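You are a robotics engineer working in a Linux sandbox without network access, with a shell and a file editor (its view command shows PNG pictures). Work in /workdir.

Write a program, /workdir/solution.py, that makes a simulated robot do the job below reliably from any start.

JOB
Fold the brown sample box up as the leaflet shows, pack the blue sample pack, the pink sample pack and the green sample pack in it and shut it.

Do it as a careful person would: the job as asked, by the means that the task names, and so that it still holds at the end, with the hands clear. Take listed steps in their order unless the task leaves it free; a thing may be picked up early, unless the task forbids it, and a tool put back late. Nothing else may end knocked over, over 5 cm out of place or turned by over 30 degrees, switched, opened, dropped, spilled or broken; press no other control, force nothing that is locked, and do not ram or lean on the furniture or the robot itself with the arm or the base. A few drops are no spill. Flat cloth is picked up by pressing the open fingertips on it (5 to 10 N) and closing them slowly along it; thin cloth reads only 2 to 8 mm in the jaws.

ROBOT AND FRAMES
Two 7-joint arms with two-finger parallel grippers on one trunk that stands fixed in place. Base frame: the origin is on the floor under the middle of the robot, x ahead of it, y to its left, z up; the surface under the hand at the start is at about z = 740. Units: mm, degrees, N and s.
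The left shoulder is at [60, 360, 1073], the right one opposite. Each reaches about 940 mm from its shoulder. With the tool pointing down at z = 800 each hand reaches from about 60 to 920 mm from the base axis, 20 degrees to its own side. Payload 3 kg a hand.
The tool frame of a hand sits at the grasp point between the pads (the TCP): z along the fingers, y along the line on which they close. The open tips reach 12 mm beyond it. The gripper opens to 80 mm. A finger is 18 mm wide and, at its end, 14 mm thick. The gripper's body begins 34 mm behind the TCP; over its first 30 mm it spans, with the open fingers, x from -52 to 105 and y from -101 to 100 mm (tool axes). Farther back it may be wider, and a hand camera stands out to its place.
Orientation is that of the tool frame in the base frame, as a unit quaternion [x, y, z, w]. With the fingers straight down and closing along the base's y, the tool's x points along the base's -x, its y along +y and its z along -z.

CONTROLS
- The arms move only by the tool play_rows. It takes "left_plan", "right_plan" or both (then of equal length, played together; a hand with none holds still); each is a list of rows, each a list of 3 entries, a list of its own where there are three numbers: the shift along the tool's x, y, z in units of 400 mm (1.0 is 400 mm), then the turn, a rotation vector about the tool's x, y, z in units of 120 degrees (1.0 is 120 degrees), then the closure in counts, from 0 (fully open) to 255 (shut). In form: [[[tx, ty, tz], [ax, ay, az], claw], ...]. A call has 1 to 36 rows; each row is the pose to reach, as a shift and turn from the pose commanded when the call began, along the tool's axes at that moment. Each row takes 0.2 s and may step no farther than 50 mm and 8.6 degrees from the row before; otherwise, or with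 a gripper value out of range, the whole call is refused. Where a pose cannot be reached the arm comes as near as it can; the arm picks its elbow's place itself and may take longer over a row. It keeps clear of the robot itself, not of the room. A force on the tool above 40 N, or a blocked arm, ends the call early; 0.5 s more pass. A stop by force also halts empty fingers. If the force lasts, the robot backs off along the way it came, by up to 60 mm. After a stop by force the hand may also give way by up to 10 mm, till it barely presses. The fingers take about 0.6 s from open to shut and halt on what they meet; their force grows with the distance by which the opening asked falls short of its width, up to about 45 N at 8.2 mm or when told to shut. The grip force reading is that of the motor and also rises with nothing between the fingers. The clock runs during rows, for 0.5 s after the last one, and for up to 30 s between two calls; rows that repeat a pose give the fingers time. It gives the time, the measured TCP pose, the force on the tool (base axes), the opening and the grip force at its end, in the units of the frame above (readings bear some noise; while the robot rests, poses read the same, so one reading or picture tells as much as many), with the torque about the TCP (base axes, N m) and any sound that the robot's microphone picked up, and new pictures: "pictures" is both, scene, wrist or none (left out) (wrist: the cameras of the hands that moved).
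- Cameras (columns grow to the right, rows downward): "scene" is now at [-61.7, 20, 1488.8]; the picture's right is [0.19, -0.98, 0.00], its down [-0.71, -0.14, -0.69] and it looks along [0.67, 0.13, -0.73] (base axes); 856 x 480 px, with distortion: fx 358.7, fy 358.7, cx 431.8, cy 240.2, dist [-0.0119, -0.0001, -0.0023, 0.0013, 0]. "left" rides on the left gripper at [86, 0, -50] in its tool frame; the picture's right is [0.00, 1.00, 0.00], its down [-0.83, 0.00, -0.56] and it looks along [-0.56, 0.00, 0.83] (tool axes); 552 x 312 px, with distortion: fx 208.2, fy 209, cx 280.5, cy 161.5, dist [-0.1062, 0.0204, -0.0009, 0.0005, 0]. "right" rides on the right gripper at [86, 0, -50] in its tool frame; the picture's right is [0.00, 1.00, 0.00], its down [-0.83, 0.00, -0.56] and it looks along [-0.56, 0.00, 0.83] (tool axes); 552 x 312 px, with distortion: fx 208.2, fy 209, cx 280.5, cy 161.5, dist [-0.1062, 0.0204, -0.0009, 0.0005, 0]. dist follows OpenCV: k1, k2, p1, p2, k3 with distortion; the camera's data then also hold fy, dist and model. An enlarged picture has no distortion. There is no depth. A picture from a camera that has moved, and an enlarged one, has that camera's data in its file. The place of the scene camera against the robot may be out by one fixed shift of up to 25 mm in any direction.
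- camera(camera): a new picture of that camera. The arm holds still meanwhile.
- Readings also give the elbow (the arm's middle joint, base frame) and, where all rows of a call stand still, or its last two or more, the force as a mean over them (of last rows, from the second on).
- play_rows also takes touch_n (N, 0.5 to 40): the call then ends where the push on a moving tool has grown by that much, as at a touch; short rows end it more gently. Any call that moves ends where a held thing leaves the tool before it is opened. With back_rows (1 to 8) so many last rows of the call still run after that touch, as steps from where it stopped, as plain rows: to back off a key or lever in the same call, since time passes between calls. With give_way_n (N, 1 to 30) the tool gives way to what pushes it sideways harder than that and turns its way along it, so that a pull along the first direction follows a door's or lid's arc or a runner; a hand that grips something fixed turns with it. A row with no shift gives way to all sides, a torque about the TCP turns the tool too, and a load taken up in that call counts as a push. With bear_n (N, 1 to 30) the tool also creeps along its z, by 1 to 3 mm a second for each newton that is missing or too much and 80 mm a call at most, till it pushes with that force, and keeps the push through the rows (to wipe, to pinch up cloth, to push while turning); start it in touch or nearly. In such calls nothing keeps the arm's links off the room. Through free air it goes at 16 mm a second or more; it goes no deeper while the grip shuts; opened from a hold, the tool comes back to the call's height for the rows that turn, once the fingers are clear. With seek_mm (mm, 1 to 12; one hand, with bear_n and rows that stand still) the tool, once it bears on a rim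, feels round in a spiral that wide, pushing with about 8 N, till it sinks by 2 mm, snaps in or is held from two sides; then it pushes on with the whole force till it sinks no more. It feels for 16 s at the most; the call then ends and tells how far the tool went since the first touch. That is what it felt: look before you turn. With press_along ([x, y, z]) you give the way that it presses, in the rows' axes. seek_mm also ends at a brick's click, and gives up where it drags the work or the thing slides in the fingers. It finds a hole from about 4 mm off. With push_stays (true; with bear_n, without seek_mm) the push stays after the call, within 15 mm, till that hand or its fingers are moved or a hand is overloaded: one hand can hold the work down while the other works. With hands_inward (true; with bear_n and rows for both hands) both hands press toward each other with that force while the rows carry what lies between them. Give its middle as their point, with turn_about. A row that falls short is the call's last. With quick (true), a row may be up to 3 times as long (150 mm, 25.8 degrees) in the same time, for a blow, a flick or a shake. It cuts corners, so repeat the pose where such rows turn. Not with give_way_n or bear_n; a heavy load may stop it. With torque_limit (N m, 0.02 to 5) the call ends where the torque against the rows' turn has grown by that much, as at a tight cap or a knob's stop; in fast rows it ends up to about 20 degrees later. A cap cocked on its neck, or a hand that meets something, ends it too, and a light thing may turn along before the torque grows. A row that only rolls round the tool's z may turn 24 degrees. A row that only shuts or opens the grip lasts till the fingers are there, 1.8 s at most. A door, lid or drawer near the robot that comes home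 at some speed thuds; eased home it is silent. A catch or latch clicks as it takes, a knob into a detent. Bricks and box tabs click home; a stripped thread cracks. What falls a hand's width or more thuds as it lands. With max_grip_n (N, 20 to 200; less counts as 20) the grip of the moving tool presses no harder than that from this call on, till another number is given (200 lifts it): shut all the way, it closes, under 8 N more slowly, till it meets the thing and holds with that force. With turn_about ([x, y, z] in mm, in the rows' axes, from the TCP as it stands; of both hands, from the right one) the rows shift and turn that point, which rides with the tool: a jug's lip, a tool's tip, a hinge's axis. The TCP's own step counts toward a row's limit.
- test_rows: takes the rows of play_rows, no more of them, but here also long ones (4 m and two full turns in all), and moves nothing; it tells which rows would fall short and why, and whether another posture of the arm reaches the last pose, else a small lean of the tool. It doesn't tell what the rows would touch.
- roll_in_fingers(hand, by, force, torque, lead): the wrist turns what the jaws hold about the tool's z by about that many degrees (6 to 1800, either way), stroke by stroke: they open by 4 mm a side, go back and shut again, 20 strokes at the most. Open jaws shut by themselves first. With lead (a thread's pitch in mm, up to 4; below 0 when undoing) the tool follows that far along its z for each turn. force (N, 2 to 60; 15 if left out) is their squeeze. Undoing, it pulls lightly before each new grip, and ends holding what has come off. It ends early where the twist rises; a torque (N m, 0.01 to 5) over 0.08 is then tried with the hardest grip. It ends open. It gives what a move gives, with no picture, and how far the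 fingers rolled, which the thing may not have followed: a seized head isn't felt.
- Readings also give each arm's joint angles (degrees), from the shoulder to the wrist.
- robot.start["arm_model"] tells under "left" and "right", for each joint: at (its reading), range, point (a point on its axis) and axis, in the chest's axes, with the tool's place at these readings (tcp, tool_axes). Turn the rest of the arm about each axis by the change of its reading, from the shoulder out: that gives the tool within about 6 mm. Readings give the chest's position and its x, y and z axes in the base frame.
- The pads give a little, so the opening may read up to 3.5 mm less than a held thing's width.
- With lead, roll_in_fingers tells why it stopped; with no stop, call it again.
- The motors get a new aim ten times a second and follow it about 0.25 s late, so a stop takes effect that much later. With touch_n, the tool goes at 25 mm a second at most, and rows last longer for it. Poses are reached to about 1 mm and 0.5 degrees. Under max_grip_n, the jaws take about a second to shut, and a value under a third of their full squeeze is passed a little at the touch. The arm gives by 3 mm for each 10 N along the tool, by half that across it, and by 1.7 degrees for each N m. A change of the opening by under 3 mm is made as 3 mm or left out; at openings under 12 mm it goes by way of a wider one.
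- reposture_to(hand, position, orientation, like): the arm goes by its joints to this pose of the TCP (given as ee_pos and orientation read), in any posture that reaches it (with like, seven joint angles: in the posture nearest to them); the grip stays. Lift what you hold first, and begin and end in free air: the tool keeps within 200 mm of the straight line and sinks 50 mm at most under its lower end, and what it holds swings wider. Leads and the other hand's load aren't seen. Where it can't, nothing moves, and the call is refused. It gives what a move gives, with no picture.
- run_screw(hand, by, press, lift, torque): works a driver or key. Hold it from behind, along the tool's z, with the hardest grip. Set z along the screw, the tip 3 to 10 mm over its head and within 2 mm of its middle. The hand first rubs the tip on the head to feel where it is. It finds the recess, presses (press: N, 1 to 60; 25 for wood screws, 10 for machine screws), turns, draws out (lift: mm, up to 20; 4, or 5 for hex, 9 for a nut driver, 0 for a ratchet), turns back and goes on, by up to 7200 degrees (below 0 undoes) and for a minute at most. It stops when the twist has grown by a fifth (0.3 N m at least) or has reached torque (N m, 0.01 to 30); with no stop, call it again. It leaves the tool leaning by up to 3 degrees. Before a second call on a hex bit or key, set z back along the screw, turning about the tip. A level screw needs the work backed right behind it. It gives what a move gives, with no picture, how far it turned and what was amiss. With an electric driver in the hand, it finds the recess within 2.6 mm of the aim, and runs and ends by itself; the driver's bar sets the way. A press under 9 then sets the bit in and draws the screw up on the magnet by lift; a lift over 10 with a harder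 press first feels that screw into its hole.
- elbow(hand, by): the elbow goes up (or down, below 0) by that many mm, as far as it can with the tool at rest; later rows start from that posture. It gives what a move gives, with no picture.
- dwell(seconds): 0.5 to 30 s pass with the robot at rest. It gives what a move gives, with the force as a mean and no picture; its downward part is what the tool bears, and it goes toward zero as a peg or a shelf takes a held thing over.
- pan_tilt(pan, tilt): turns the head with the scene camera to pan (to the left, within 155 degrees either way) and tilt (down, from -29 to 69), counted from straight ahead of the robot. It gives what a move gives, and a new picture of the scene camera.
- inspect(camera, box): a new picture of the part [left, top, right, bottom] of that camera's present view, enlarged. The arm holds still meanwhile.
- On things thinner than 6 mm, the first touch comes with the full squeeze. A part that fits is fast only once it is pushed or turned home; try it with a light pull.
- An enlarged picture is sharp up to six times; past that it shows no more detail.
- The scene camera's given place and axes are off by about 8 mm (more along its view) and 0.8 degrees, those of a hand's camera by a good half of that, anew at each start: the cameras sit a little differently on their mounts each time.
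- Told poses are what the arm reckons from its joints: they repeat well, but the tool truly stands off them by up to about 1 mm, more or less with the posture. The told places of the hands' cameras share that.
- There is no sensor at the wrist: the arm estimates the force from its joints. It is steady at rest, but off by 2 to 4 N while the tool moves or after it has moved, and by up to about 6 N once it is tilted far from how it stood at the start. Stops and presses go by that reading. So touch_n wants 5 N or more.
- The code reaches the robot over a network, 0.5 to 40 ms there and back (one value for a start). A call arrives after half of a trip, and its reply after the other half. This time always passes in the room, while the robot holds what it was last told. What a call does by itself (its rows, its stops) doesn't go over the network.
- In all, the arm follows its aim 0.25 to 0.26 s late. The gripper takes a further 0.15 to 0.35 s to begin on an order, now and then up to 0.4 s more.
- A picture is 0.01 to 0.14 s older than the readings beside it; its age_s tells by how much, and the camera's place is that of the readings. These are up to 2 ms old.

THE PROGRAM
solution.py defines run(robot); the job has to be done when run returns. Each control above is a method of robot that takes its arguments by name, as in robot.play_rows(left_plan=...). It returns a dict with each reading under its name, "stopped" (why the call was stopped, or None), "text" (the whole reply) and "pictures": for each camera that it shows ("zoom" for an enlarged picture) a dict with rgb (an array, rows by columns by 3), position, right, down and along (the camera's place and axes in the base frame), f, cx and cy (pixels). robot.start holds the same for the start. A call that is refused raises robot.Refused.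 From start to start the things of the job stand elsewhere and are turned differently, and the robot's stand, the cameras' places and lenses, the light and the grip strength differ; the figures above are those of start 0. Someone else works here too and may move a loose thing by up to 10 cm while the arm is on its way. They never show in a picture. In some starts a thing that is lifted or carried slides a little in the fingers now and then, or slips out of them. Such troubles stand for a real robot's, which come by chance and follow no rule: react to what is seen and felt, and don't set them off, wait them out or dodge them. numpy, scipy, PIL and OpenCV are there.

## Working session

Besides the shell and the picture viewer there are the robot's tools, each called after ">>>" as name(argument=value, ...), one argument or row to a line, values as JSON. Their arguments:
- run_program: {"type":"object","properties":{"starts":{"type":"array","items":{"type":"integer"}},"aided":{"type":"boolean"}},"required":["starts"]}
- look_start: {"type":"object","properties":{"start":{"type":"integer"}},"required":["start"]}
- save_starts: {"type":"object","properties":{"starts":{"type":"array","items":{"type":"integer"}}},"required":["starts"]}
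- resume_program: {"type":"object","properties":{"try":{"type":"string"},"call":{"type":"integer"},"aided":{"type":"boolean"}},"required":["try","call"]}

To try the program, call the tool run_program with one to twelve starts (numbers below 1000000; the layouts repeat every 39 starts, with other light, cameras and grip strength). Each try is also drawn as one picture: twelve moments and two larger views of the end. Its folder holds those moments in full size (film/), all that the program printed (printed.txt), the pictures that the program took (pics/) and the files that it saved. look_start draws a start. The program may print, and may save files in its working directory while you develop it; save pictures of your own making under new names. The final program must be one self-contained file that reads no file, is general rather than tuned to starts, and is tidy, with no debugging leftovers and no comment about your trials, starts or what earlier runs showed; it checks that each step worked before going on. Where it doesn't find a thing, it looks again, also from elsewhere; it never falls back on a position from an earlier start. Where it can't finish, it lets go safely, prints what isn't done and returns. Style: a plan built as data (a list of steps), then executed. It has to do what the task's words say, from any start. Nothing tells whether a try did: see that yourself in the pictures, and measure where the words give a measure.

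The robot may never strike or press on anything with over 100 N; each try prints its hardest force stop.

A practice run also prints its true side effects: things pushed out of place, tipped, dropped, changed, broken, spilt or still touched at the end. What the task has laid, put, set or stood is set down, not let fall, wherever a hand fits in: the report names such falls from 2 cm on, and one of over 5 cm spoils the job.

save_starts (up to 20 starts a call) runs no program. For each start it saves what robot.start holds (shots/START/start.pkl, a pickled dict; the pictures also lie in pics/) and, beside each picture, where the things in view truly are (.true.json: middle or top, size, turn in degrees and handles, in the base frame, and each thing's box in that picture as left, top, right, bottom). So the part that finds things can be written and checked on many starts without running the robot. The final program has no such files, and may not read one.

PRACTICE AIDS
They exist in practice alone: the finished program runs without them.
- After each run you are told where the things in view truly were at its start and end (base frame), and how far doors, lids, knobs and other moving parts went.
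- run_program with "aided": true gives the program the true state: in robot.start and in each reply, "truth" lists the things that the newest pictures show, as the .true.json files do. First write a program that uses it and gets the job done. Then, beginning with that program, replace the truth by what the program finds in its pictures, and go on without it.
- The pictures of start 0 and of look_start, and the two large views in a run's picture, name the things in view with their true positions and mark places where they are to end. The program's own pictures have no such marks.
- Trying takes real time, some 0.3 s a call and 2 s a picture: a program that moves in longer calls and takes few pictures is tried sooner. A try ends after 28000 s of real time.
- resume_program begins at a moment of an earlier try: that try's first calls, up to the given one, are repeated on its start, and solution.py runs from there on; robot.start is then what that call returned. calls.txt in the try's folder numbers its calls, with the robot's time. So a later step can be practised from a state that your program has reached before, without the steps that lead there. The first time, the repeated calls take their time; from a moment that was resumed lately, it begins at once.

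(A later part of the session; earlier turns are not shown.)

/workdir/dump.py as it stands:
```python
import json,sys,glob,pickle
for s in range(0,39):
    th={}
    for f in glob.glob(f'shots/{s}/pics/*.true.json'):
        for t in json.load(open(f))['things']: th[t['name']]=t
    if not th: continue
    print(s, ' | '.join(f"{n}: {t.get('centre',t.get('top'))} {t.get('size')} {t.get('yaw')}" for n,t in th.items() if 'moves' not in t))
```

```bash
cd /workdir; ls; cat mk; cat L; cat dev/lib0.py; cat dev/lib1.py
```

```text
L
arm.py
dev
dump.py
geo.py
m.png
mk
mont.py
pics
rect.py
runs
shots
solution.py
start0
#!/bin/bash
cd /workdir; cat dev/lib0.py dev/lib1.py dev/$1.py > solution.py
#!/bin/bash
d=$(ls -d /workdir/runs/* | tail -1); cat $d/log.txt | cut -c1-260
import numpy as np, cv2, pickle, time
from scipy.spatial.transform import Rotation as Rot, Slerp
np.set_printoptions(precision=1,suppress=True,linewidth=200)
A=lambda *v: np.array(v,float)
def unit(v): v=np.asarray(v,float); return v/np.linalg.norm(v)
def rot(axis,deg): return Rot.from_rotvec(unit(axis)*np.radians(deg)).as_matrix()
def frame(z,x):
    z=unit(z); x=unit(np.asarray(x,float)-z*np.dot(x,z)); return np.column_stack([x,np.cross(z,x),z])
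class Rig:
    def __init__(s,robot):
        s.robot=robot; s.r=robot.start; s.cmd={}; s.gap={}; s.truth={}
        s.take(robot.start)
        for h in('left','right'):
            s.cmd[h]=s.pose(h); s.gap[h]=80. if s.r[h+'_grip_width']>75 else (0. if s.r[h+'_grip_width']<3 else s.r[h+'_grip_width'])
    def take(s,r):
        if 'left_ee_pos' in r: s.r=r
        for t in r.get('truth') or []: s.truth[t['name'].replace('brown sample box ','')]=dict(t,t=r.get('clock'))
        return r
    def pose(s,h): return np.array(s.r[h+'_ee_pos']),Rot.from_quat(s.r[h+'_orientation']).as_matrix()
    def force(s,h): return np.array(s.r[h+'_wrist_force'])
    def move(s,paths,step=45.,turn=8.,**kw):
        """paths: hand -> list of (p,R,gap); equal lengths"""
        hands=list(paths); n=len(paths[hands[0]]); rows={h:[] for h in hands}
        cur={h:(*s.cmd[h],s.gap[h]) for h in hands}
        for i in range(n):
            k=1
            for h in hands:
                p,R,g=paths[h][i]
                k=max(k,int(np.ceil(np.linalg.norm(p-cur[h][0])/step)),int(np.ceil(np.degrees(Rot.from_matrix(cur[h][1].T@R).magnitude())/turn)))
            for h in hands:
                p,R,g=paths[h][i]; p0,R0,g0=cur[h]; g=g0 if g is None else g
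                rv=Rot.from_matrix(R0.T@R).as_rotvec()
                for j in range(1,k+1):
                    rows[h].append((p0+(p-p0)*j/k,R0@Rot.from_rotvec(rv*j/k).as_matrix(),g))
                cur[h]=(p,R,g)
        N=len(rows[hands[0]]); a=0
        while a<N:
            b=min(N,a+36); args=dict(kw)
            for h in hands:
                for j in range(a+1,b):
                    if np.degrees(Rot.from_matrix(s.cmd[h][1].T@rows[h][j][1]).magnitude())>115: b=j;break
            for h in hands:
                p0,R0=s.cmd[h]
                args[h+'_plan']=[[(R0.T@(p-p0)/400).tolist(),(np.degrees(Rot.from_matrix(R0.T@R).as_rotvec())/120).tolist(),int(round(255*(1-g/80)))] for p,R,g in rows[h][a:b]]
            if b<N: args.pop('pictures',None)
            r=s.take(s.robot.play_rows(**args))
            for h in hands:
                s.cmd[h]=rows[h][b-1][:2]; s.gap[h]=rows[h][b-1][2]
            if r['stopped'] or 'out of reach' in r['text']:
                for h in hands:
                    if r['stopped'] or h+' hand out of reach' in r['text']: s.cmd[h]=s.pose(h)
                return r
            a=b
        return r
    def test(s,paths):
        args={}
        for h,ps in paths.items():
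            p0,R0=s.cmd[h]
            args[h+'_plan']=[[(R0.T@(p-p0)/400).tolist(),(np.degrees(Rot.from_matrix(R0.T@R).as_rotvec())/120).tolist(),int(round(255*(1-(s.gap[h] if g is None else g)/80)))] for p,R,g in ps]
        return s.robot.test_rows(**args)
    def go(s,h,p=None,R=None,g=None,**kw):
        p=s.cmd[h][0] if p is None else np.asarray(p,float); R=s.cmd[h][1] if R is None else R
        return s.move({h:[(p,R,g)]},**kw)
    def cam(s,c): return s.take(s.robot.camera(camera=c))
    def zoom(s,c,box): return s.take(s.robot.inspect(camera=c,box=[int(b) for b in box]))
    def angles(s): return ' '.join(f"{''.join(w[0] for w in n.split()).upper()}={t['now']:.0f}{'' if t['t']==s.r['clock'] else '?'}" for n,t in sorted(s.truth.items()) if 'now' in t)
def project(c,P):
    d=np.asarray(P,float)-c['position']; z=d@c['along']; x=d@c['right']/z; y=d@c['down']/z
    if 'dist' in c:
        k1,k2,p1,p2,k3=c['dist']; r2=x*x+y*y; q=1+k1*r2+k2*r2*r2+k3*r2**3
        x,y=x*q+2*p1*x*y+p2*(r2+2*x*x),y*q+p1*(r2+2*y*y)+2*p2*x*y
    return np.stack([x*c['f']+c['cx'],y*c.get('fy',c['f'])+c['cy']],-1)
DOWN=frame([0,0,-1],[-1,0,0])
class Box:
    def __init__(s,c,yaw): s.c=A(c[0],c[1],740); s.R=rot([0,0,1],yaw); s.yaw=yaw
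    def __call__(s,x,y=None,z=None): return s.c+s.R@(A(x,y,z) if y is not None else np.asarray(x,float))
    def inv(s,p): return s.R.T@(np.asarray(p)-s.c)
    def F(s,z,x): return s.R@frame(z,x)
def truebox(g):
    c=np.array(g.truth['brown sample box']['centre']); yaw=g.truth['brown sample box']['yaw']
    return Box(c,yaw)
LOG=open('log.txt','w')
def log(*a): print(*a,file=LOG,flush=True)
def st(g,B,tag='',hands='LR'):
    r=g.r; b=g.truth.get('brown sample box',{}); o=f"{tag}"
    f=lambda v:'['+' '.join(f'{x:.1f}' for x in v)+']'
    for H,h in (('L','left'),('R','right')):
        if H in hands: o+=f" {H}{f(B.inv(r[h+'_ee_pos']))} f{f(B.R.T@g.force(h))} w{r[h+'_grip_width']:.0f}"
    an=' '.join(f"{''.join(w[0] for w in n.split()).upper()}={t['now']:.0f}" for n,t in sorted(g.truth.items()) if 'now' in t and t['t']==r['clock'] and abs(t['now'])>1.4)
    c=B.inv(b.get('centre',[0,0,0]))
    log(o,'|',an,f"| box {c[0]:.0f} {c[1]:.0f} {c[2]:.0f} y{(b.get('yaw',0)-B.yaw+180)%360-180:.0f} t{b.get('tilt')}", (r['stopped'] or '')[:70], *[l[:400] for l in r['text'].split('\n') if not l.startswith(('left_','right_','clock','chest','head pan','stopped in','truth','left joints allow','right joints allow'))])
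def view(g,B,c=(0,0,20),w=110):
    if not hasattr(g,'sc'): g.sc=g.robot.start.get('pictures',{}).get('scene') or g.cam('scene')['pictures']['scene']
    sc=g.sc
    u=project(sc,B(*c)); g.zoom('scene',[u[0]-w,u[1]-w*.56,u[0]+w,u[1]+w*.56])

TIP=11.7; FT=14.
class Crease:
    """o: point on hinge line at table level (box frame), u: outward; xdir: where the tool x points"""
    def __init__(s,B,o,u,xdir): s.B=B; s.o=A(*o,0); s.u=A(*u,0); s.x=A(*xdir,0); s.w=A(0,0,1)
    def pose(s,roll,pt,tool=(0,0)):
        r=np.radians(roll); out=s.u*np.cos(r)+s.w*np.sin(r); z=s.u*np.sin(r)-s.w*np.cos(r)
        p=s.o+s.u*pt[0]+s.w*pt[1]-out*tool[0]-z*tool[1]
        return s.B(p),s.B.F(z,s.x)

UP=A(0,0,1); T=2.7; HW=9.
def split(R,h):
    """yaw from DOWN (unwrapped for this hand) and tilt vector"""
    z=R[:,2]; ax=np.cross(-UP,z); n=np.linalg.norm(ax)
    tv=ax/n*np.arctan2(n,-z[2]) if n>1e-9 else ax*0
    x=Rot.from_rotvec(-tv).apply(R[:,0]); yaw=np.degrees(np.arctan2(-x[1],-x[0])); mid=-90 if h=='left' else 90
    return (yaw-mid+180)%360-180+mid,tv
def travel(g,goals,high=None,**kw):
    """rise, cross over with joint-7 aware turning, come down"""
    paths={}; n=1
    for h,(p,R,gap) in goals.items():
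        n=max(n,int(abs(split(R,h)[0]-split(g.cmd[h][1],h)[0])//30)+1)
    for h,(p,R,gap) in goals.items():
        p0,R0=g.cmd[h]; (y0,t0),(y1,t1)=split(R0,h),split(R,h)
        z=max(high or 0,p0[2],p[2]); a=A(p0[0],p0[1],z); b=A(p[0],p[1],z)
        paths[h]=[(a,R0,None)]+[(a+(b-a)*k,Rot.from_rotvec(t0+(t1-t0)*k).as_matrix()@rot(UP,y0+(y1-y0)*k)@DOWN,gap) for k in np.arange(1,n+1)/n]+[(p,R,gap)]
    return g.move(paths,**kw)
REST=[-115.6,49.4,96,144.3,-59.5,61.2,-67.3]
def restpose(h): k=1 if h=='left' else -1; return A(470,500*k,930),rot(UP,-90*k)@DOWN
def park(g,*hs,reset=False):
    if not reset: travel(g,{h:(*restpose(h),None) for h in hs},high=860)
    for h in hs:
        if np.abs(A(*g.r[h+'_joint angles'])-REST).max()>8:
            p,R=restpose(h); g.take(g.robot.reposture_to(hand=h,position=p.tolist(),orientation=Rot.from_matrix(R).as_quat().tolist(),like=REST)); g.cmd[h]=(p,R)
            log('repost',h,g.r[h+'_joint angles'],g.r[h+'_ee_pos'],g.r['clock'])
def hold(g,B,h,pt,cam,lean,deg,gap=0,h0=T):
    l=unit(A(*lean,0)); z=-UP*np.cos(np.radians(deg))-l*np.sin(np.radians(deg))
    R=B.F(z,A(*cam,0))
    cs=[R@A(a*HW,b*(FT+gap/2),TIP) for a in(-1,1) for b in (-1,1)]
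    low=min(c[2] for c in cs); c=np.mean([c for c in cs if c[2]<low+.5],0)
    return lambda dz:(B(*pt,h0+dz)-c,R,gap)
def mroll(g,h,C):
    z=C.B.R.T@g.pose(h)[1][:,2]; return np.degrees(np.arctan2(z@C.u,-z[2]))

def bear(g,want,base,k=2.6,tol=1.5,n=4):
    """want: hand -> (direction, force)"""
    for i in range(n):
        err={h:f+(g.force(h)-base[h])@d for h,(d,f) in want.items()}
        mv={h:[(g.cmd[h][0]+want[h][0]*np.clip(e/k,-6,6),g.cmd[h][1],None)] for h,e in err.items() if abs(e)>tol}
        if not mv: return
        g.move(mv,step=2)
class Flap:
    """hinge through o (box xy), pointing along u when flat, length L; the hand leans along side by rho"""
    def __init__(s,B,o,u,L,side=(0,0),rho=0): s.B=B; s.o=A(*o,T/2); s.u=unit(A(*u,0)); s.L=L; s.side=A(*side,0); s.rho=rho
    def pose(s,pu,pz,lean=0):
        l=np.radians(lean); r=np.radians(s.rho)
        down=-UP*np.cos(l)-s.u*np.sin(l); x=s.u*np.cos(l)-UP*np.sin(l)
        R=frame(down*np.cos(r)-s.side*np.sin(r),x); k=np.sign(R[:,1]@s.side)*(s.rho>0)
        return s.B(s.o+s.u*pu+UP*pz-R@A(-HW,k*FT,TIP)),s.B.R@R,0
    def pt(s,a,r):
        t=np.radians(a); return A(r*np.cos(t)+T/2*np.sin(t),r*np.sin(t)-T/2*np.cos(t))
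    def push(s,a,deep=13,pre=6,lean=0):
        if a<=90: return s.pose(*(s.pt(a,s.L)-A(pre,deep)),lean)
        t=np.radians(a); return s.pose(*(s.pt(a,s.L-deep)+pre*A(-np.sin(t),np.cos(t))),lean)
def lift(g,hl,hh,o,u,L,hp,side,rho=15,N=13,first=42,top=112,press=22,hdeg=22,hcam=None,hlean=None,cuts=()):
    B=truebox(g); u=A(*u); side=A(*side); U=B.R@A(*u,0)
    H=hold(g,B,hh,hp,-u if hcam is None else hcam,-side if hlean is None else hlean,hdeg); F=Flap(B,o,u,L,side,rho)
    travel(g,{hh:H(6),hl:F.pose(L+5,4)},high=840); st(g,B,'hover')
    base={h:g.force(h) for h in (hl,hh)}
    g.move({hh:[H(-7)],hl:[F.pose(L+5,-2.3)]},step=4)
    bear(g,{hh:(-UP,press),hl:(-UP,2)},base); st(g,B,'down')
    g.go(hl,g.cmd[hl][0]-U*10,step=2)
    bear(g,{hl:(-U,N)},base,k=1.8); st(g,B,'in')
    p,R=g.cmd[hl]; d=(g.pose(hl)[0]-p)@U; rows=[]
    for a in range(3,first+1,3):
        q=F.pt(a,L-d)-F.pt(0,L-d); rows.append((p+U*q[0]+UP*q[1],R,0))
        if a in cuts: g.move({hl:rows}); rows=[]; st(g,B,f'a{a}')
    if rows: g.move({hl:rows})
    st(g,B,f'first d{d:.1f}')
    a0=first-22
    g.move({hl:[F.pose(*(F.pt(first-10,L)+A(8,4))),F.pose(L+8,F.pt(a0,L)[1]),F.pose(L+5,F.pt(a0,L)[1]-13)]},step=10); st(g,B,'again',hl[0].upper())
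    rows=[]
    for a in [*range(a0,top,5),top]:
        rows.append(F.push(a))
        if a in cuts: g.move({hl:rows}); rows=[]; st(g,B,f'b{a}')
    if rows: g.move({hl:rows})
    st(g,B,'top')
    back=[F.push(a,pre=0) for a in np.linspace(top,top-32,4)]
    g.move({hl:back+[(back[-1][0]+UP*50,R,0)],hh:[(*g.cmd[hh],0)]*4+[H(70)]}); st(g,B,'off')
def fork(g,h,o,u,L,xdir,a0=58,tops=(112,),ins=22):
    B=truebox(g); C=Crease(B,o,u,xdir); H=h[0].upper()
    def at(a,r,gap,off=0,roll=None):
        t=np.radians(a); return (*C.pose(a-90 if roll is None else roll,(r*np.cos(t)+off*np.sin(t),T/2+r*np.sin(t)-off*np.cos(t)),(0,TIP)),gap)
    travel(g,{h:at(a0,L+15,50,8)},high=860); st(g,B,'fork',H)
    g.move({h:[at(a0,L-ins,50,8)]},step=15); st(g,B,'over',H)
    g.move({h:[at(a0,L-ins,0)]*3}); st(g,B,'shut',H)
    last=a0
    for a in tops:
        g.move({h:[at(b,L-ins,0) for b in np.linspace(last,a,8)[1:]]}); st(g,B,f'f{a}',H)
        last=a-22
        g.move({h:[at(last,L-ins,0),at(last,L-ins,20),at(last,L-ins,20)]}); st(g,B,'  rel',H)
        if a!=tops[-1]: g.move({h:[at(last,L-ins,0)]*3})
    g.move({h:[at(last,L+40,20)]}); st(g,B,'off',H)
```

```bash
cd /workdir; cat dev/e10.py; cat arm.py; cat mont.py; ls dev; ls start0/pics; ls runs* 2>/dev/null | head -40
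```

```text
def run(robot):
    g=Rig(robot); B=truebox(g); st(g,B)
    park(g,'left','right',reset=True)
    lift(g,'right','left',(-91.5,25),(-1,0),48.1,(0,-25),(0,1),top=85)
    B=truebox(g); F=Flap(B,(-91.5,20),(-1,0),48.1,(0,1),10); H=hold(g,B,'left',(45,-30),(1,0),(0,-1),22)
    travel(g,{'left':H(6),'right':F.push(40,pre=-8)},high=840); g.move({'left':[H(-10)]},step=4)
    last=40
    for a,wait in ((88,0),(88,5),(88,25),(88,0),(115,0),(135,0),(150,0),(165,0),(178,0),(178,20)):
        g.move({'right':[F.push(b,pre=3) for b in np.linspace(last,a,9)]}); st(g,B,f'to{a}','R')
        if wait: g.take(robot.dwell(seconds=wait)); st(g,B,f'  held{wait}','R')
        last=max(30,.55*(a-13)-8)
        g.move({'right':[F.push(b,pre=0) for b in np.linspace(a,last,9)]}); st(g,B,'     rel','R')
    g.take(robot.dwell(seconds=30)); st(g,B,'  later','R')
import numpy as np,pickle
from scipy.spatial.transform import Rotation as Rot
from scipy.optimize import least_squares
np.set_printoptions(precision=1,suppress=True,linewidth=200)
M=pickle.load(open('shots/10/start.pkl','rb'))['arm_model']; CH=np.array([0,0,1073.])
def fk(h,q):
    m=M[h]; R=np.eye(3); t=CH.copy(); pts=[];axs=[]
    for i in range(7):
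        a=np.array(m['axis'][i]); p=np.array(m['point'][i]); pts.append(R@p+t); axs.append(R@a)
        Ri=Rot.from_rotvec(a*np.radians(q[i]-m['at'][i])).as_matrix(); t=t+R@(p-Ri@p); R=R@Ri
    return R@m['tcp']+t,R@np.array(m['tool_axes']).T,np.array(pts),np.array(axs)
def swivel(h,q):
    p,R,P,X=fk(h,q); d=P[4]-P[0]; d/=np.linalg.norm(d); e=P[3]-P[0]; e-=d*(e@d)
    up=np.array([0,0,1.])-d*d[2]; up/=np.linalg.norm(up); out=np.cross(up,d)*(1 if h=='left' else -1)
    return np.degrees(np.arctan2(e@out,e@up))
def ik(h,p,R,sw,q0):
    def f(q):
        a,b,_,_=fk(h,q); return np.r_[a-p,Rot.from_matrix(b@R.T).as_rotvec()*200,(swivel(h,q)-sw)*.3]
    lo,hi=np.array(M[h]['range']).T
    r=least_squares(f,np.clip(q0,lo+1,hi-1),bounds=(lo,hi)); return r.x,np.linalg.norm(r.fun[:6])
def track(h,q,p,R,n=25):
    q=np.array(q,float); p0,R0,_,_=fk(h,q); rv=Rot.from_matrix(R@R0.T).as_rotvec()
    for k in list(np.arange(1,n+1)/n)+[1]*3:
        a,b,P,X=fk(h,q); J=np.vstack([np.cross(X,a-P).T,X.T*200])
        e=np.r_[p0+(p-p0)*k-a,Rot.from_matrix(Rot.from_rotvec(rv*k).as_matrix()@R0@b.T).as_rotvec()*200]
        q+=np.degrees(J.T@np.linalg.solve(J@J.T+25*np.eye(6),e))
    return q
if __name__=='__main__':
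    D=np.diag([-1.,1,-1]); Z=lambda a:Rot.from_euler('z',a,degrees=True).as_matrix()
    print(fk('right',[133.1,-58.6,-102.0,115.8,-65.0,67.5,-119.7])[0],swivel('right',[133.1,-58.6,-102.0,115.8,-65.0,67.5,-119.7]),swivel('right',[54.4,-46.0,-76.8,152.5,-56.2,57.4,-37.8]))
    print(track('right',[54.4,-46.0,-76.8,152.5,-56.2,57.4,-37.8],np.array([600,-150,900.]),Z(180)@D))
    for sw in (25,35,45,55):
        q,e=ik('right',np.array([470,-500,930.]),Z(90)@D,sw,[-100,45,90,150,-50,55,-60]); print(sw,q,e)
        for p,y in (((600,-100,755),180),((780,-100,755),180),((400,-100,755),0),((550,-330,755),90),((550,100,755),90)):
            q2=track('right',q,np.array(p,float),Z(y)@D); print('    ',p,q2,round(swivel('right',q2)),fk('right',q2)[2][3])
import cv2,numpy as np,glob,sys,os
# usage: mont.py run pattern cols [scale] [first last]
run=sorted(glob.glob('runs/*'))[-1] if sys.argv[1]=='-' else glob.glob(f'runs/{int(sys.argv[1]):03d}*')[0]
fs=sorted(glob.glob(f'{run}/{sys.argv[2]}')); cols=int(sys.argv[3]); sc=float(sys.argv[4]) if len(sys.argv)>4 else 1
if len(sys.argv)>5: fs=[fs[i] for i in eval(sys.argv[5])]
ims=[]
for f in fs:
    im=cv2.imread(f); im=cv2.resize(im,None,fx=sc,fy=sc,interpolation=cv2.INTER_AREA)
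    if not os.environ.get('RAW'): im=cv2.convertScaleAbs(im,alpha=min(2,115/im.mean()) if im.mean()<115 else 1)
    cv2.putText(im,os.path.basename(f)[:-4],(3,14),0,.5,(0,255,255),1); ims.append(im)
H=max(i.shape[0] for i in ims);W=max(i.shape[1] for i in ims)
rows=(len(ims)+cols-1)//cols; o=np.zeros((rows*H,cols*W,3),'u1')
for k,i in enumerate(ims): o[k//cols*H:k//cols*H+i.shape[0],k%cols*W:k%cols*W+i.shape[1]]=i
cv2.imwrite('m.png',o); print(run,len(fs),o.shape)
e1.py
e10.py
e2.py
e3.py
e4.py
e5.py
e6.py
e7.py
e8.py
e9.py
lib0.py
lib1.py
000_left.json
000_left.png
000_right.json
000_right.png
000_scene.json
000_scene.png
003_start15
004_start20
005_start10
006_start10
007_start10
008_start10
009_start10
010_start10
011_start10
012_start10
013_start10
014_start10
015_start10
016_start10
017_start28
018_start17
019_start30
020_start30
021_start30
022_start30
```

```bash
cd /workdir; ls pics runs/022_start30 runs/003_start15/pics runs/004_start20/pics; cat shots/30/*.true.json | head -c 100; ls shots/30 shots/30/pics; python3 dump.py | head -50
```

```text
pics:

runs/003_start15/pics:
000_left.json
000_left.png
000_right.json
000_right.png
000_scene.json
000_scene.png
001_zoom.json
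001_zoom.png
002_zoom.json
002_zoom.png
003_zoom.json
003_zoom.png
004_zoom.json
004_zoom.png
005_zoom.json
005_zoom.png
006_zoom.json
006_zoom.png
007_zoom.json
007_zoom.png

runs/004_start20/pics:
000_left.json
000_left.png
000_right.json
000_right.png
000_scene.json
000_scene.png

runs/022_start30:
calls.txt
film
film.png
log.txt
pics
printed.txt
solution.py
shots/30:
pics
start.pkl

shots/30/pics:
000_left.json
000_left.png
000_left.true.json
000_right.json
000_right.png
000_right.true.json
000_scene.json
000_scene.png
000_scene.true.json
0 brown sample box: [584.0, -14.0, 741.0] [183.0, 163.0, 3.0] 164.0 | blue sample pack: [631.0, 333.0, 749.0] [104.0, 40.0, 18.0] -32.0 | brown sample box inside: [584.0, -16.0, 743.0] [156.0, 126.0] 164.0 | pink sample pack: [495.0, 218.0, 749.0] [104.0, 40.0, 18.0] 74.0 | green sample pack: [853.0, 239.0, 749.0] [104.0, 40.0, 18.0] -73.0
1 brown sample box: [727.0, -223.0, 741.0] [183.0, 163.0, 3.0] 174.0 | blue sample pack: [622.0, 192.0, 749.0] [104.0, 40.0, 18.0] -117.0 | brown sample box inside: [726.0, -225.0, 743.0] [156.0, 126.0] 174.0 | pink sample pack: [755.0, 189.0, 749.0] [104.0, 40.0, 18.0] 67.0 | green sample pack: [857.0, 241.0, 749.0] [104.0, 40.0, 18.0] 100.0
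2 brown sample box: [622.0, -62.0, 741.0] [183.0, 163.0, 3.0] 176.0 | blue sample pack: [504.0, 286.0, 749.0] [104.0, 40.0, 18.0] -129.0 | brown sample box inside: [622.0, -63.0, 743.0] [156.0, 126.0] 176.0 | pink sample pack: [654.0, 262.0, 749.0] [104.0, 40.0, 18.0] -16.0 | green sample pack: [781.0, 136.0, 749.0] [104.0, 40.0, 18.0] -33.0 | leaflet: [896.0, -149.0, 873.0] [420.0, 193.0, 265.0] -99.0
3 brown sample box: [628.0, -247.0, 741.0] [183.0, 163.0, 3.0] 162.0 | blue sample pack: [483.0, 98.0, 749.0] [104.0, 40.0, 18.0] 145.0 | brown sample box inside: [627.0, -248.0, 743.0] [156.0, 126.0] 162.0 | pink sample pack: [651.0, 172.0, 749.0] [104.0, 40.0, 18.0] -127.0 | green sample pack: [713.0, 68.0, 749.0] [104.0, 40.0, 18.0] -165.0
4 brown sample box: [626.0, -77.0, 741.0] [183.0, 163.0, 3.0] 152.0 | blue sample pack: [537.0, 165.0, 749.0] [104.0, 40.0, 18.0] 73.0 | brown sample box inside: [625.0, -79.0, 743.0] [156.0, 126.0] 152.0 | pink sample pack: [747.0, 150.0, 749.0] [104.0, 40.0, 18.0] -96.0 | green sample pack: [786.0, 324.0, 749.0] [104.0, 40.0, 18.0] 57.0
5 brown sample box: [666.0, -48.0, 741.0] [183.0, 163.0, 3.0] -163.0 | blue sample pack: [526.0, 204.0, 749.0] [104.0, 40.0, 18.0] -142.0 | brown sample box inside: [666.0, -49.0, 743.0] [156.0, 126.0] -163.0 | pink sample pack: [645.0, 331.0, 749.0] [104.0, 40.0, 18.0] 164.0 | green sample pack: [768.0, 338.0, 749.0] [104.0, 40.0, 18.0] 123.0
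6 brown sample box: [572.0, -347.0, 741.0] [183.0, 163.0, 3.0] -144.0 | blue sample pack: [552.0, -69.0, 749.0] [104.0, 40.0, 18.0] 87.0 | brown sample box inside: [573.0, -348.0, 743.0] [156.0, 126.0] -144.0 | pink sample pack: [788.0, 49.0, 749.0] [104.0, 40.0, 18.0] 177.0 | green sample pack: [659.0, -92.0, 749.0] [104.0, 40.0, 18.0] 168.0 | leaflet: [887.0, -222.0, 873.0] [420.0, 193.0, 265.0] -90.0
7 brown sample box: [592.0, -219.0, 741.0] [183.0, 163.0, 3.0] -173.0 | blue sample pack: [627.0, 65.0, 749.0] [104.0, 40.0, 18.0] -139.0 | brown sample box inside: [592.0, -221.0, 743.0] [156.0, 126.0] -173.0 | pink sample pack: [573.0, 228.0, 749.0] [104.0, 40.0, 18.0] -76.0 | green sample pack: [776.0, 153.0, 749.0] [104.0, 40.0, 18.0] 135.0
8 brown sample box: [636.0, -311.0, 741.0] [183.0, 163.0, 3.0] -173.0 | blue sample pack: [631.0, -17.0, 749.0] [104.0, 40.0, 18.0] -118.0 | brown sample box inside: [636.0, -312.0, 743.0] [156.0, 126.0] -173.0 | pink sample pack: [511.0, 15.0, 749.0] [104.0, 40.0, 18.0] -89.0 | green sample pack: [779.0, 63.0, 749.0] [104.0, 40.0, 18.0] 17.0
9 brown sample box: [560.0, -22.0, 741.0] [183.0, 163.0, 3.0] 169.0 | blue sample pack: [555.0, 391.0, 749.0] [104.0, 40.0, 18.0] -125.0 | brown sample box inside: [560.0, -24.0, 743.0] [156.0, 126.0] 169.0 | pink sample pack: [591.0, 249.0, 749.0] [104.0, 40.0, 18.0] -105.0 | green sample pack: [691.0, 360.0, 749.0] [104.0, 40.0, 18.0] -7.0 | leaflet: [948.0, -75.0, 873.0] [420.0, 193.0, 265.0] -86.0
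10 brown sample box: [577.0, 4.0, 741.0] [183.0, 163.0, 3.0] -179.0 | blue sample pack: [639.0, 333.0, 749.0] [104.0, 40.0, 18.0] -175.0 | brown sample box inside: [577.0, 3.0, 743.0] [156.0, 126.0] -179.0 | pink sample pack: [569.0, 249.0, 749.0] [104.0, 40.0, 18.0] -6.0 | green sample pack: [843.0, 336.0, 749.0] [104.0, 40.0, 18.0] 37.0
11 brown sample box: [646.0, -124.0, 741.0] [183.0, 163.0, 3.0] -173.0 | blue sample pack: [704.0, 147.0, 749.0] [104.0, 40.0, 18.0] 156.0 | brown sample box inside: [646.0, -125.0, 743.0] [156.0, 126.0] -173.0 | pink sample pack: [503.0, 144.0, 749.0] [104.0, 40.0, 18.0] 62.0 | green sample pack: [616.0, 270.0, 749.0] [104.0, 40.0, 18.0] 169.0
12 brown sample box: [650.0, -188.0, 741.0] [183.0, 163.0, 3.0] -160.0 | blue sample pack: [573.0, 111.0, 749.0] [104.0, 40.0, 18.0] 28.0 | brown sample box inside: [651.0, -190.0, 743.0] [156.0, 126.0] -160.0 | pink sample pack: [867.0, 14.0, 749.0] [104.0, 40.0, 18.0] -115.0 | green sample pack: [760.0, 50.0, 749.0] [104.0, 40.0, 18.0] -77.0
13 brown sample box: [578.0, -84.0, 741.0] [183.0, 163.0, 3.0] -157.0 | blue sample pack: [512.0, 269.0, 749.0] [104.0, 40.0, 18.0] 145.0 | brown sample box inside: [579.0, -86.0, 743.0] [156.0, 126.0] -157.0 | pink sample pack: [673.0, 154.0, 749.0] [104.0, 40.0, 18.0] 31.0 | green sample pack: [683.0, 275.0, 749.0] [104.0, 40.0, 18.0] -28.0
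14 brown sample box: [647.0, -249.0, 741.0] [183.0, 163.0, 3.0] -150.0 | blue sample pack: [610.0, 35.0, 749.0] [104.0, 40.0, 18.0] -66.0 | brown sample box inside: [647.0, -250.0, 743.0] [156.0, 126.0] -150.0 | pink sample pack: [507.0, 4.0, 749.0] [104.0, 40.0, 18.0] -113.0 | green sample pack: [763.0, 69.0, 749.0] [104.0, 40.0, 18.0] -140.0
15 brown sample box: [516.0, -193.0, 741.0] [183.0, 163.0, 3.0] 171.0 | blue sample pack: [345.0, 145.0, 749.0] [104.0, 40.0, 18.0] 38.0 | brown sample box inside: [516.0, -194.0, 743.0] [156.0, 126.0] 171.0 | pink sample pack: [436.0, 33.0, 749.0] [104.0, 40.0, 18.0] -13.0 | green sample pack: [485.0, 132.0, 749.0] [104.0, 40.0, 18.0] 93.0
16 brown sample box: [552.0, -36.0, 741.0] [183.0, 163.0, 3.0] -165.0 | blue sample pack: [769.0, 324.0, 749.0] [104.0, 40.0, 18.0] 145.0 | brown sample box inside: [553.0, -38.0, 743.0] [156.0, 126.0] -165.0 | pink sample pack: [573.0, 260.0, 749.0] [104.0, 40.0, 18.0] -120.0 | green sample pack: [710.0, 202.0, 749.0] [104.0, 40.0, 18.0] 154.0
17 brown sample box: [671.0, -124.0, 741.0] [183.0, 163.0, 3.0] 168.0 | blue sample pack: [536.0, 157.0, 749.0] [104.0, 40.0, 18.0] -141.0 | brown sample box inside: [670.0, -126.0, 743.0] [156.0, 126.0] 168.0 | pink sample pack: [648.0, 268.0, 749.0] [104.0, 40.0, 18.0] -115.0 | green sample pack: [759.0, 234.0, 749.0] [104.0, 40.0, 18.0] 143.0
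18 brown sample box: [587.0, -94.0, 741.0] [183.0, 163.0, 3.0] -161.0 | blue sample pack: [536.0, 229.0, 749.0] [104.0, 40.0, 18.0] -158.0 | brown sample box inside: [587.0, -96.0, 743.0] [156.0, 126.0] -161.0 | pink sample pack: [783.0, 51.0, 749.0] [104.0, 40.0, 18.0] 95.0 | green sample pack: [785.0, 237.0, 749.0] [104.0, 40.0, 18.0] -65.0
19 brown sample box: [643.0, -33.0, 741.0] [183.0, 163.0, 3.0] 156.0 | blue sample pack: [485.0, 199.0, 749.0] [104.0, 40.0, 18.0] -94.0 | brown sample box inside: [642.0, -35.0, 743.0] [156.0, 126.0] 156.0 | pink sample pack: [698.0, 289.0, 749.0] [104.0, 40.0, 18.0] 44.0 | green sample pack: [598.0, 258.0, 749.0] [104.0, 40.0, 18.0] 84.0 | leaflet: [967.0, -125.0, 873.0] [420.0, 193.0, 265.0] -83.0
20 brown sample box: [722.0, -265.0, 741.0] [183.0, 163.0, 3.0] 15.0 | blue sample pack: [628.0, 158.0, 749.0] [104.0, 40.0, 18.0] -91.0 | brown sample box inside: [721.0, -263.0, 743.0] [156.0, 126.0] 15.0 | pink sample pack: [749.0, 128.0, 749.0] [104.0, 40.0, 18.0] -83.0 | green sample pack: [847.0, 184.0, 749.0] [104.0, 40.0, 18.0] 140.0
21 brown sample box: [701.0, -260.0, 741.0] [183.0, 163.0, 3.0] -169.0 | blue sample pack: [624.0, 190.0, 749.0] [104.0, 40.0, 18.0] 121.0 | brown sample box inside: [701.0, -261.0, 743.0] [156.0, 126.0] -169.0 | pink sample pack: [729.0, 50.0, 749.0] [104.0, 40.0, 18.0] -110.0 | green sample pack: [594.0, 48.0, 749.0] [104.0, 40.0, 18.0] -13.0
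22 brown sample box: [670.0, -311.0, 741.0] [183.0, 163.0, 3.0] -173.0 | blue sample pack: [515.0, 137.0, 749.0] [104.0, 40.0, 18.0] 160.0 | brown sample box inside: [670.0, -312.0, 743.0] [156.0, 126.0] -173.0 | pink sample pack: [513.0, 7.0, 749.0] [104.0, 40.0, 18.0] 173.0 | green sample pack: [762.0, 104.0, 749.0] [104.0, 40.0, 18.0] 57.0
23 brown sample box: [606.0, -230.0, 741.0] [183.0, 163.0, 3.0] 148.0 | blue sample pack: [509.0, 83.0, 749.0] [104.0, 40.0, 18.0] 91.0 | brown sample box inside: [605.0, -232.0, 743.0] [156.0, 126.0] 148.0 | pink sample pack: [620.0, 51.0, 749.0] [104.0, 40.0, 18.0] -121.0 | green sample pack: [854.0, 30.0, 749.0] [104.0, 40.0, 18.0] 40.0
24 brown sample box: [545.0, -80.0, 741.0] [183.0, 163.0, 3.0] -167.0 | blue sample pack: [500.0, 193.0, 749.0] [104.0, 40.0, 18.0] 56.0 | brown sample box inside: [546.0, -81.0, 743.0] [156.0, 126.0] -167.0 | pink sample pack: [588.0, 221.0, 749.0] [104.0, 40.0, 18.0] -90.0 | green sample pack: [683.0, 252.0, 749.0] [104.0, 40.0, 18.0] -89.0
25 brown sample box: [572.0, -233.0, 741.0] [183.0, 163.0, 3.0] 179.0 | blue sample pack: [505.0, 115.0, 749.0] [104.0, 40.0, 18.0] 118.0 | brown sample box inside: [572.0, -234.0, 743.0] [156.0, 126.0] 179.0 | pink sample pack: [792.0, 19.0, 749.0] [104.0, 40.0, 18.0] -101.0 | green sample pack: [674.0, 67.0, 749.0] [104.0, 40.0, 18.0] -56.0
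26 brown sample box: [556.0, -213.0, 741.0] [183.0, 163.0, 3.0] 153.0 | blue sample pack: [427.0, 166.0, 749.0] [104.0, 40.0, 18.0] -25.0 | brown sample box inside: [555.0, -215.0, 743.0] [156.0, 126.0] 153.0 | pink sample pack: [605.0, 169.0, 749.0] [104.0, 40.0, 18.0] -42.0 | green sample pack: [406.0, -5.0, 749.0] [104.0, 40.0, 18.0] -129.0
27 brown sample box: [638.0, -328.0, 741.0] [183.0, 163.0, 3.0] 161.0 | blue sample pack: [656.0, 39.0, 749.0] [104.0, 40.0, 18.0] -91.0 | brown sample box inside: [637.0, -330.0, 743.0] [156.0, 126.0] 161.0 | pink sample pack: [698.0, -74.0, 749.0] [104.0, 40.0, 18.0] -2.0 | green sample pack: [474.0, -155.0, 749.0] [104.0, 40.0, 18.0] -8.0
28 brown sample box: [566.0, -166.0, 741.0] [183.0, 163.0, 3.0] -166.0 | blue sample pack: [501.0, 170.0, 749.0] [104.0, 40.0, 18.0] 135.0 | brown sample box inside: [566.0, -168.0, 743.0] [156.0, 126.0] -166.0 | pink sample pack: [638.0, 117.0, 749.0] [104.0, 40.0, 18.0] -80.0 | green sample pack: [730.0, 196.0, 749.0] [104.0, 40.0, 18.0] -128.0 | leaflet: [874.0, -334.0, 873.0] [420.0, 193.0, 265.0] -109.0
29 brown sample box: [576.0, -104.0, 741.0] [183.0, 163.0, 3.0] 151.0 | blue sample pack: [503.0, 135.0, 749.0] [104.0, 40.0, 18.0] 153.0 | brown sample box inside: [575.0, -106.0, 743.0] [156.0, 126.0] 151.0 | pink sample pack: [634.0, 224.0, 749.0] [104.0, 40.0, 18.0] 104.0 | green sample pack: [633.0, 111.0, 749.0] [104.0, 40.0, 18.0] 153.0 | leaflet: [936.0, -98.0, 873.0] [420.0, 193.0, 265.0] -80.0
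30 brown sample box: [572.0, -144.0, 741.0] [183.0, 163.0, 3.0] 167.0 | blue sample pack: [436.0, 266.0, 749.0] [104.0, 40.0, 18.0] 95.0 | brown sample box inside: [572.0, -146.0, 743.0] [156.0, 126.0] 167.0 | pink sample pack: [534.0, 167.0, 749.0] [104.0, 40.0, 18.0] -6.0 | green sample pack: [673.0, 184.0, 749.0] [104.0, 40.0, 18.0] -93.0
31 brown sample box: [641.0, -136.0, 741.0] [183.0, 163.0, 3.0] -149.0 | blue sample pack: [607.0, 206.0, 749.0] [104.0, 40.0, 18.0] -6.0 | brown sample box inside: [642.0, -137.0, 743.0] [156.0, 126.0] -149.0 | pink sample pack: [796.0, 250.0, 749.0] [104.0, 40.0, 18.0] 131.0 | green sample pack: [762.0, 109.0, 749.0] [104.0, 40.0, 18.0] 80.0
32 brown sample box: [687.0, -308.0, 741.0] [183.0, 163.0, 3.0] -170.0 | blue sample pack: [595.0, 185.0, 749.0] [104.0, 40.0, 18.0] -2.0 | brown sample box inside: [687.0, -310.0, 743.0] [156.0, 126.0] -170.0 | pink sample pack: [618.0, 44.0, 749.0] [104.0, 40.0, 18.0] -87.0 | green sample pack: [790.0, 69.0, 749.0] [104.0, 40.0, 18.0] 60.0
33 brown sample box: [549.0, -33.0, 741.0] [183.0, 163.0, 3.0] 145.0 | blue sample pack: [435.0, 219.0, 749.0] [104.0, 40.0, 18.0] 145.0 | brown sample box inside: [548.0, -34.0, 743.0] [156.0, 126.0] 145.0 | pink sample pack: [607.0, 288.0, 749.0] [104.0, 40.0, 18.0] -156.0 | green sample pack: [726.0, 191.0, 749.0] [104.0, 40.0, 18.0] -84.0
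34 brown sample box: [687.0, -128.0, 741.0] [183.0, 163.0, 3.0] -172.0 | blue sample pack: [614.0, 216.0, 749.0] [104.0, 40.0, 18.0] 0.0 | brown sample box inside: [687.0, -130.0, 743.0] [156.0, 126.0] -172.0 | pink sample pack: [705.0, 126.0, 749.0] [104.0, 40.0, 18.0] -3.0 | green sample pack: [661.0, 338.0, 749.0] [104.0, 40.0, 18.0] 3.0
35 brown sample box: [658.0, -112.0, 741.0] [183.0, 163.0, 3.0] -180.0 | blue sample pack: [572.0, 310.0, 749.0] [104.0, 40.0, 18.0] -19.0 | brown sample box inside: [658.0, -114.0, 743.0] [156.0, 126.0] -180.0 | pink sample pack: [715.0, 179.0, 749.0] [104.0, 40.0, 18.0] 132.0 | green sample pack: [816.0, 301.0, 749.0] [104.0, 40.0, 18.0] 162.0
36 brown sample box: [698.0, -204.0, 741.0] [183.0, 163.0, 3.0] 147.0 | blue sample pack: [538.0, 200.0, 749.0] [104.0, 40.0, 18.0] -40.0 | brown sample box inside: [697.0, -206.0, 743.0] [156.0, 126.0] 147.0 | pink sample pack: [680.0, 63.0, 749.0] [104.0, 40.0, 18.0] -105.0 | green sample pack: [809.0, 81.0, 749.0] [104.0, 40.0, 18.0] -26.0
37 brown sample box: [585.0, -271.0, 741.0] [183.0, 163.0, 3.0] -174.0 | blue sample pack: [468.0, 84.0, 749.0] [104.0, 40.0, 18.0] 72.0 | brown sample box inside: [586.0, -273.0, 743.0] [156.0, 126.0] -174.0 | pink sample pack: [653.0, 58.0, 749.0] [104.0, 40.0, 18.0] -16.0 | green sample pack: [793.0, 86.0, 749.0] [104.0, 40.0, 18.0] -42.0
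38 brown sample box: [649.0, -147.0, 741.0] [183.0, 163.0, 3.0] 142.0 | blue sample pack: [650.0, 159.0, 749.0] [104.0, 40.0, 18.0] -18.0 | brown sample box inside: [648.0, -148.0, 743.0] [156.0, 126.0] 142.0 | pink sample pack: [842.0, 187.0, 749.0] [104.0, 40.0, 18.0] -109.0 | green sample pack: [541.0, 123.0, 749.0] [104.0, 40.0, 18.0] -85.0cat: 'shots/30/*.true.json': No such file or directory
```

View /workdir/start0/pics/000_scene.png

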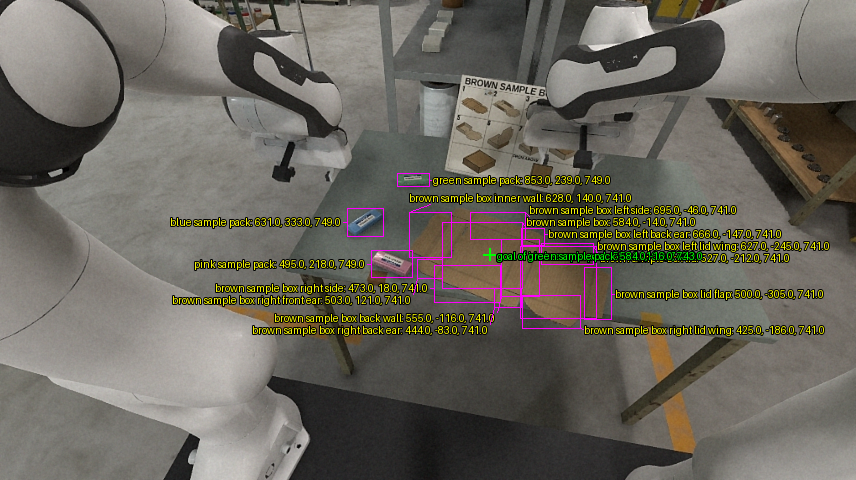

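```bash
cd /workdir; python3 mont.py 3 'pics/*zoom.png' 3 0.6
```

```text
runs/003_start15 7 (861, 1542, 3)
```

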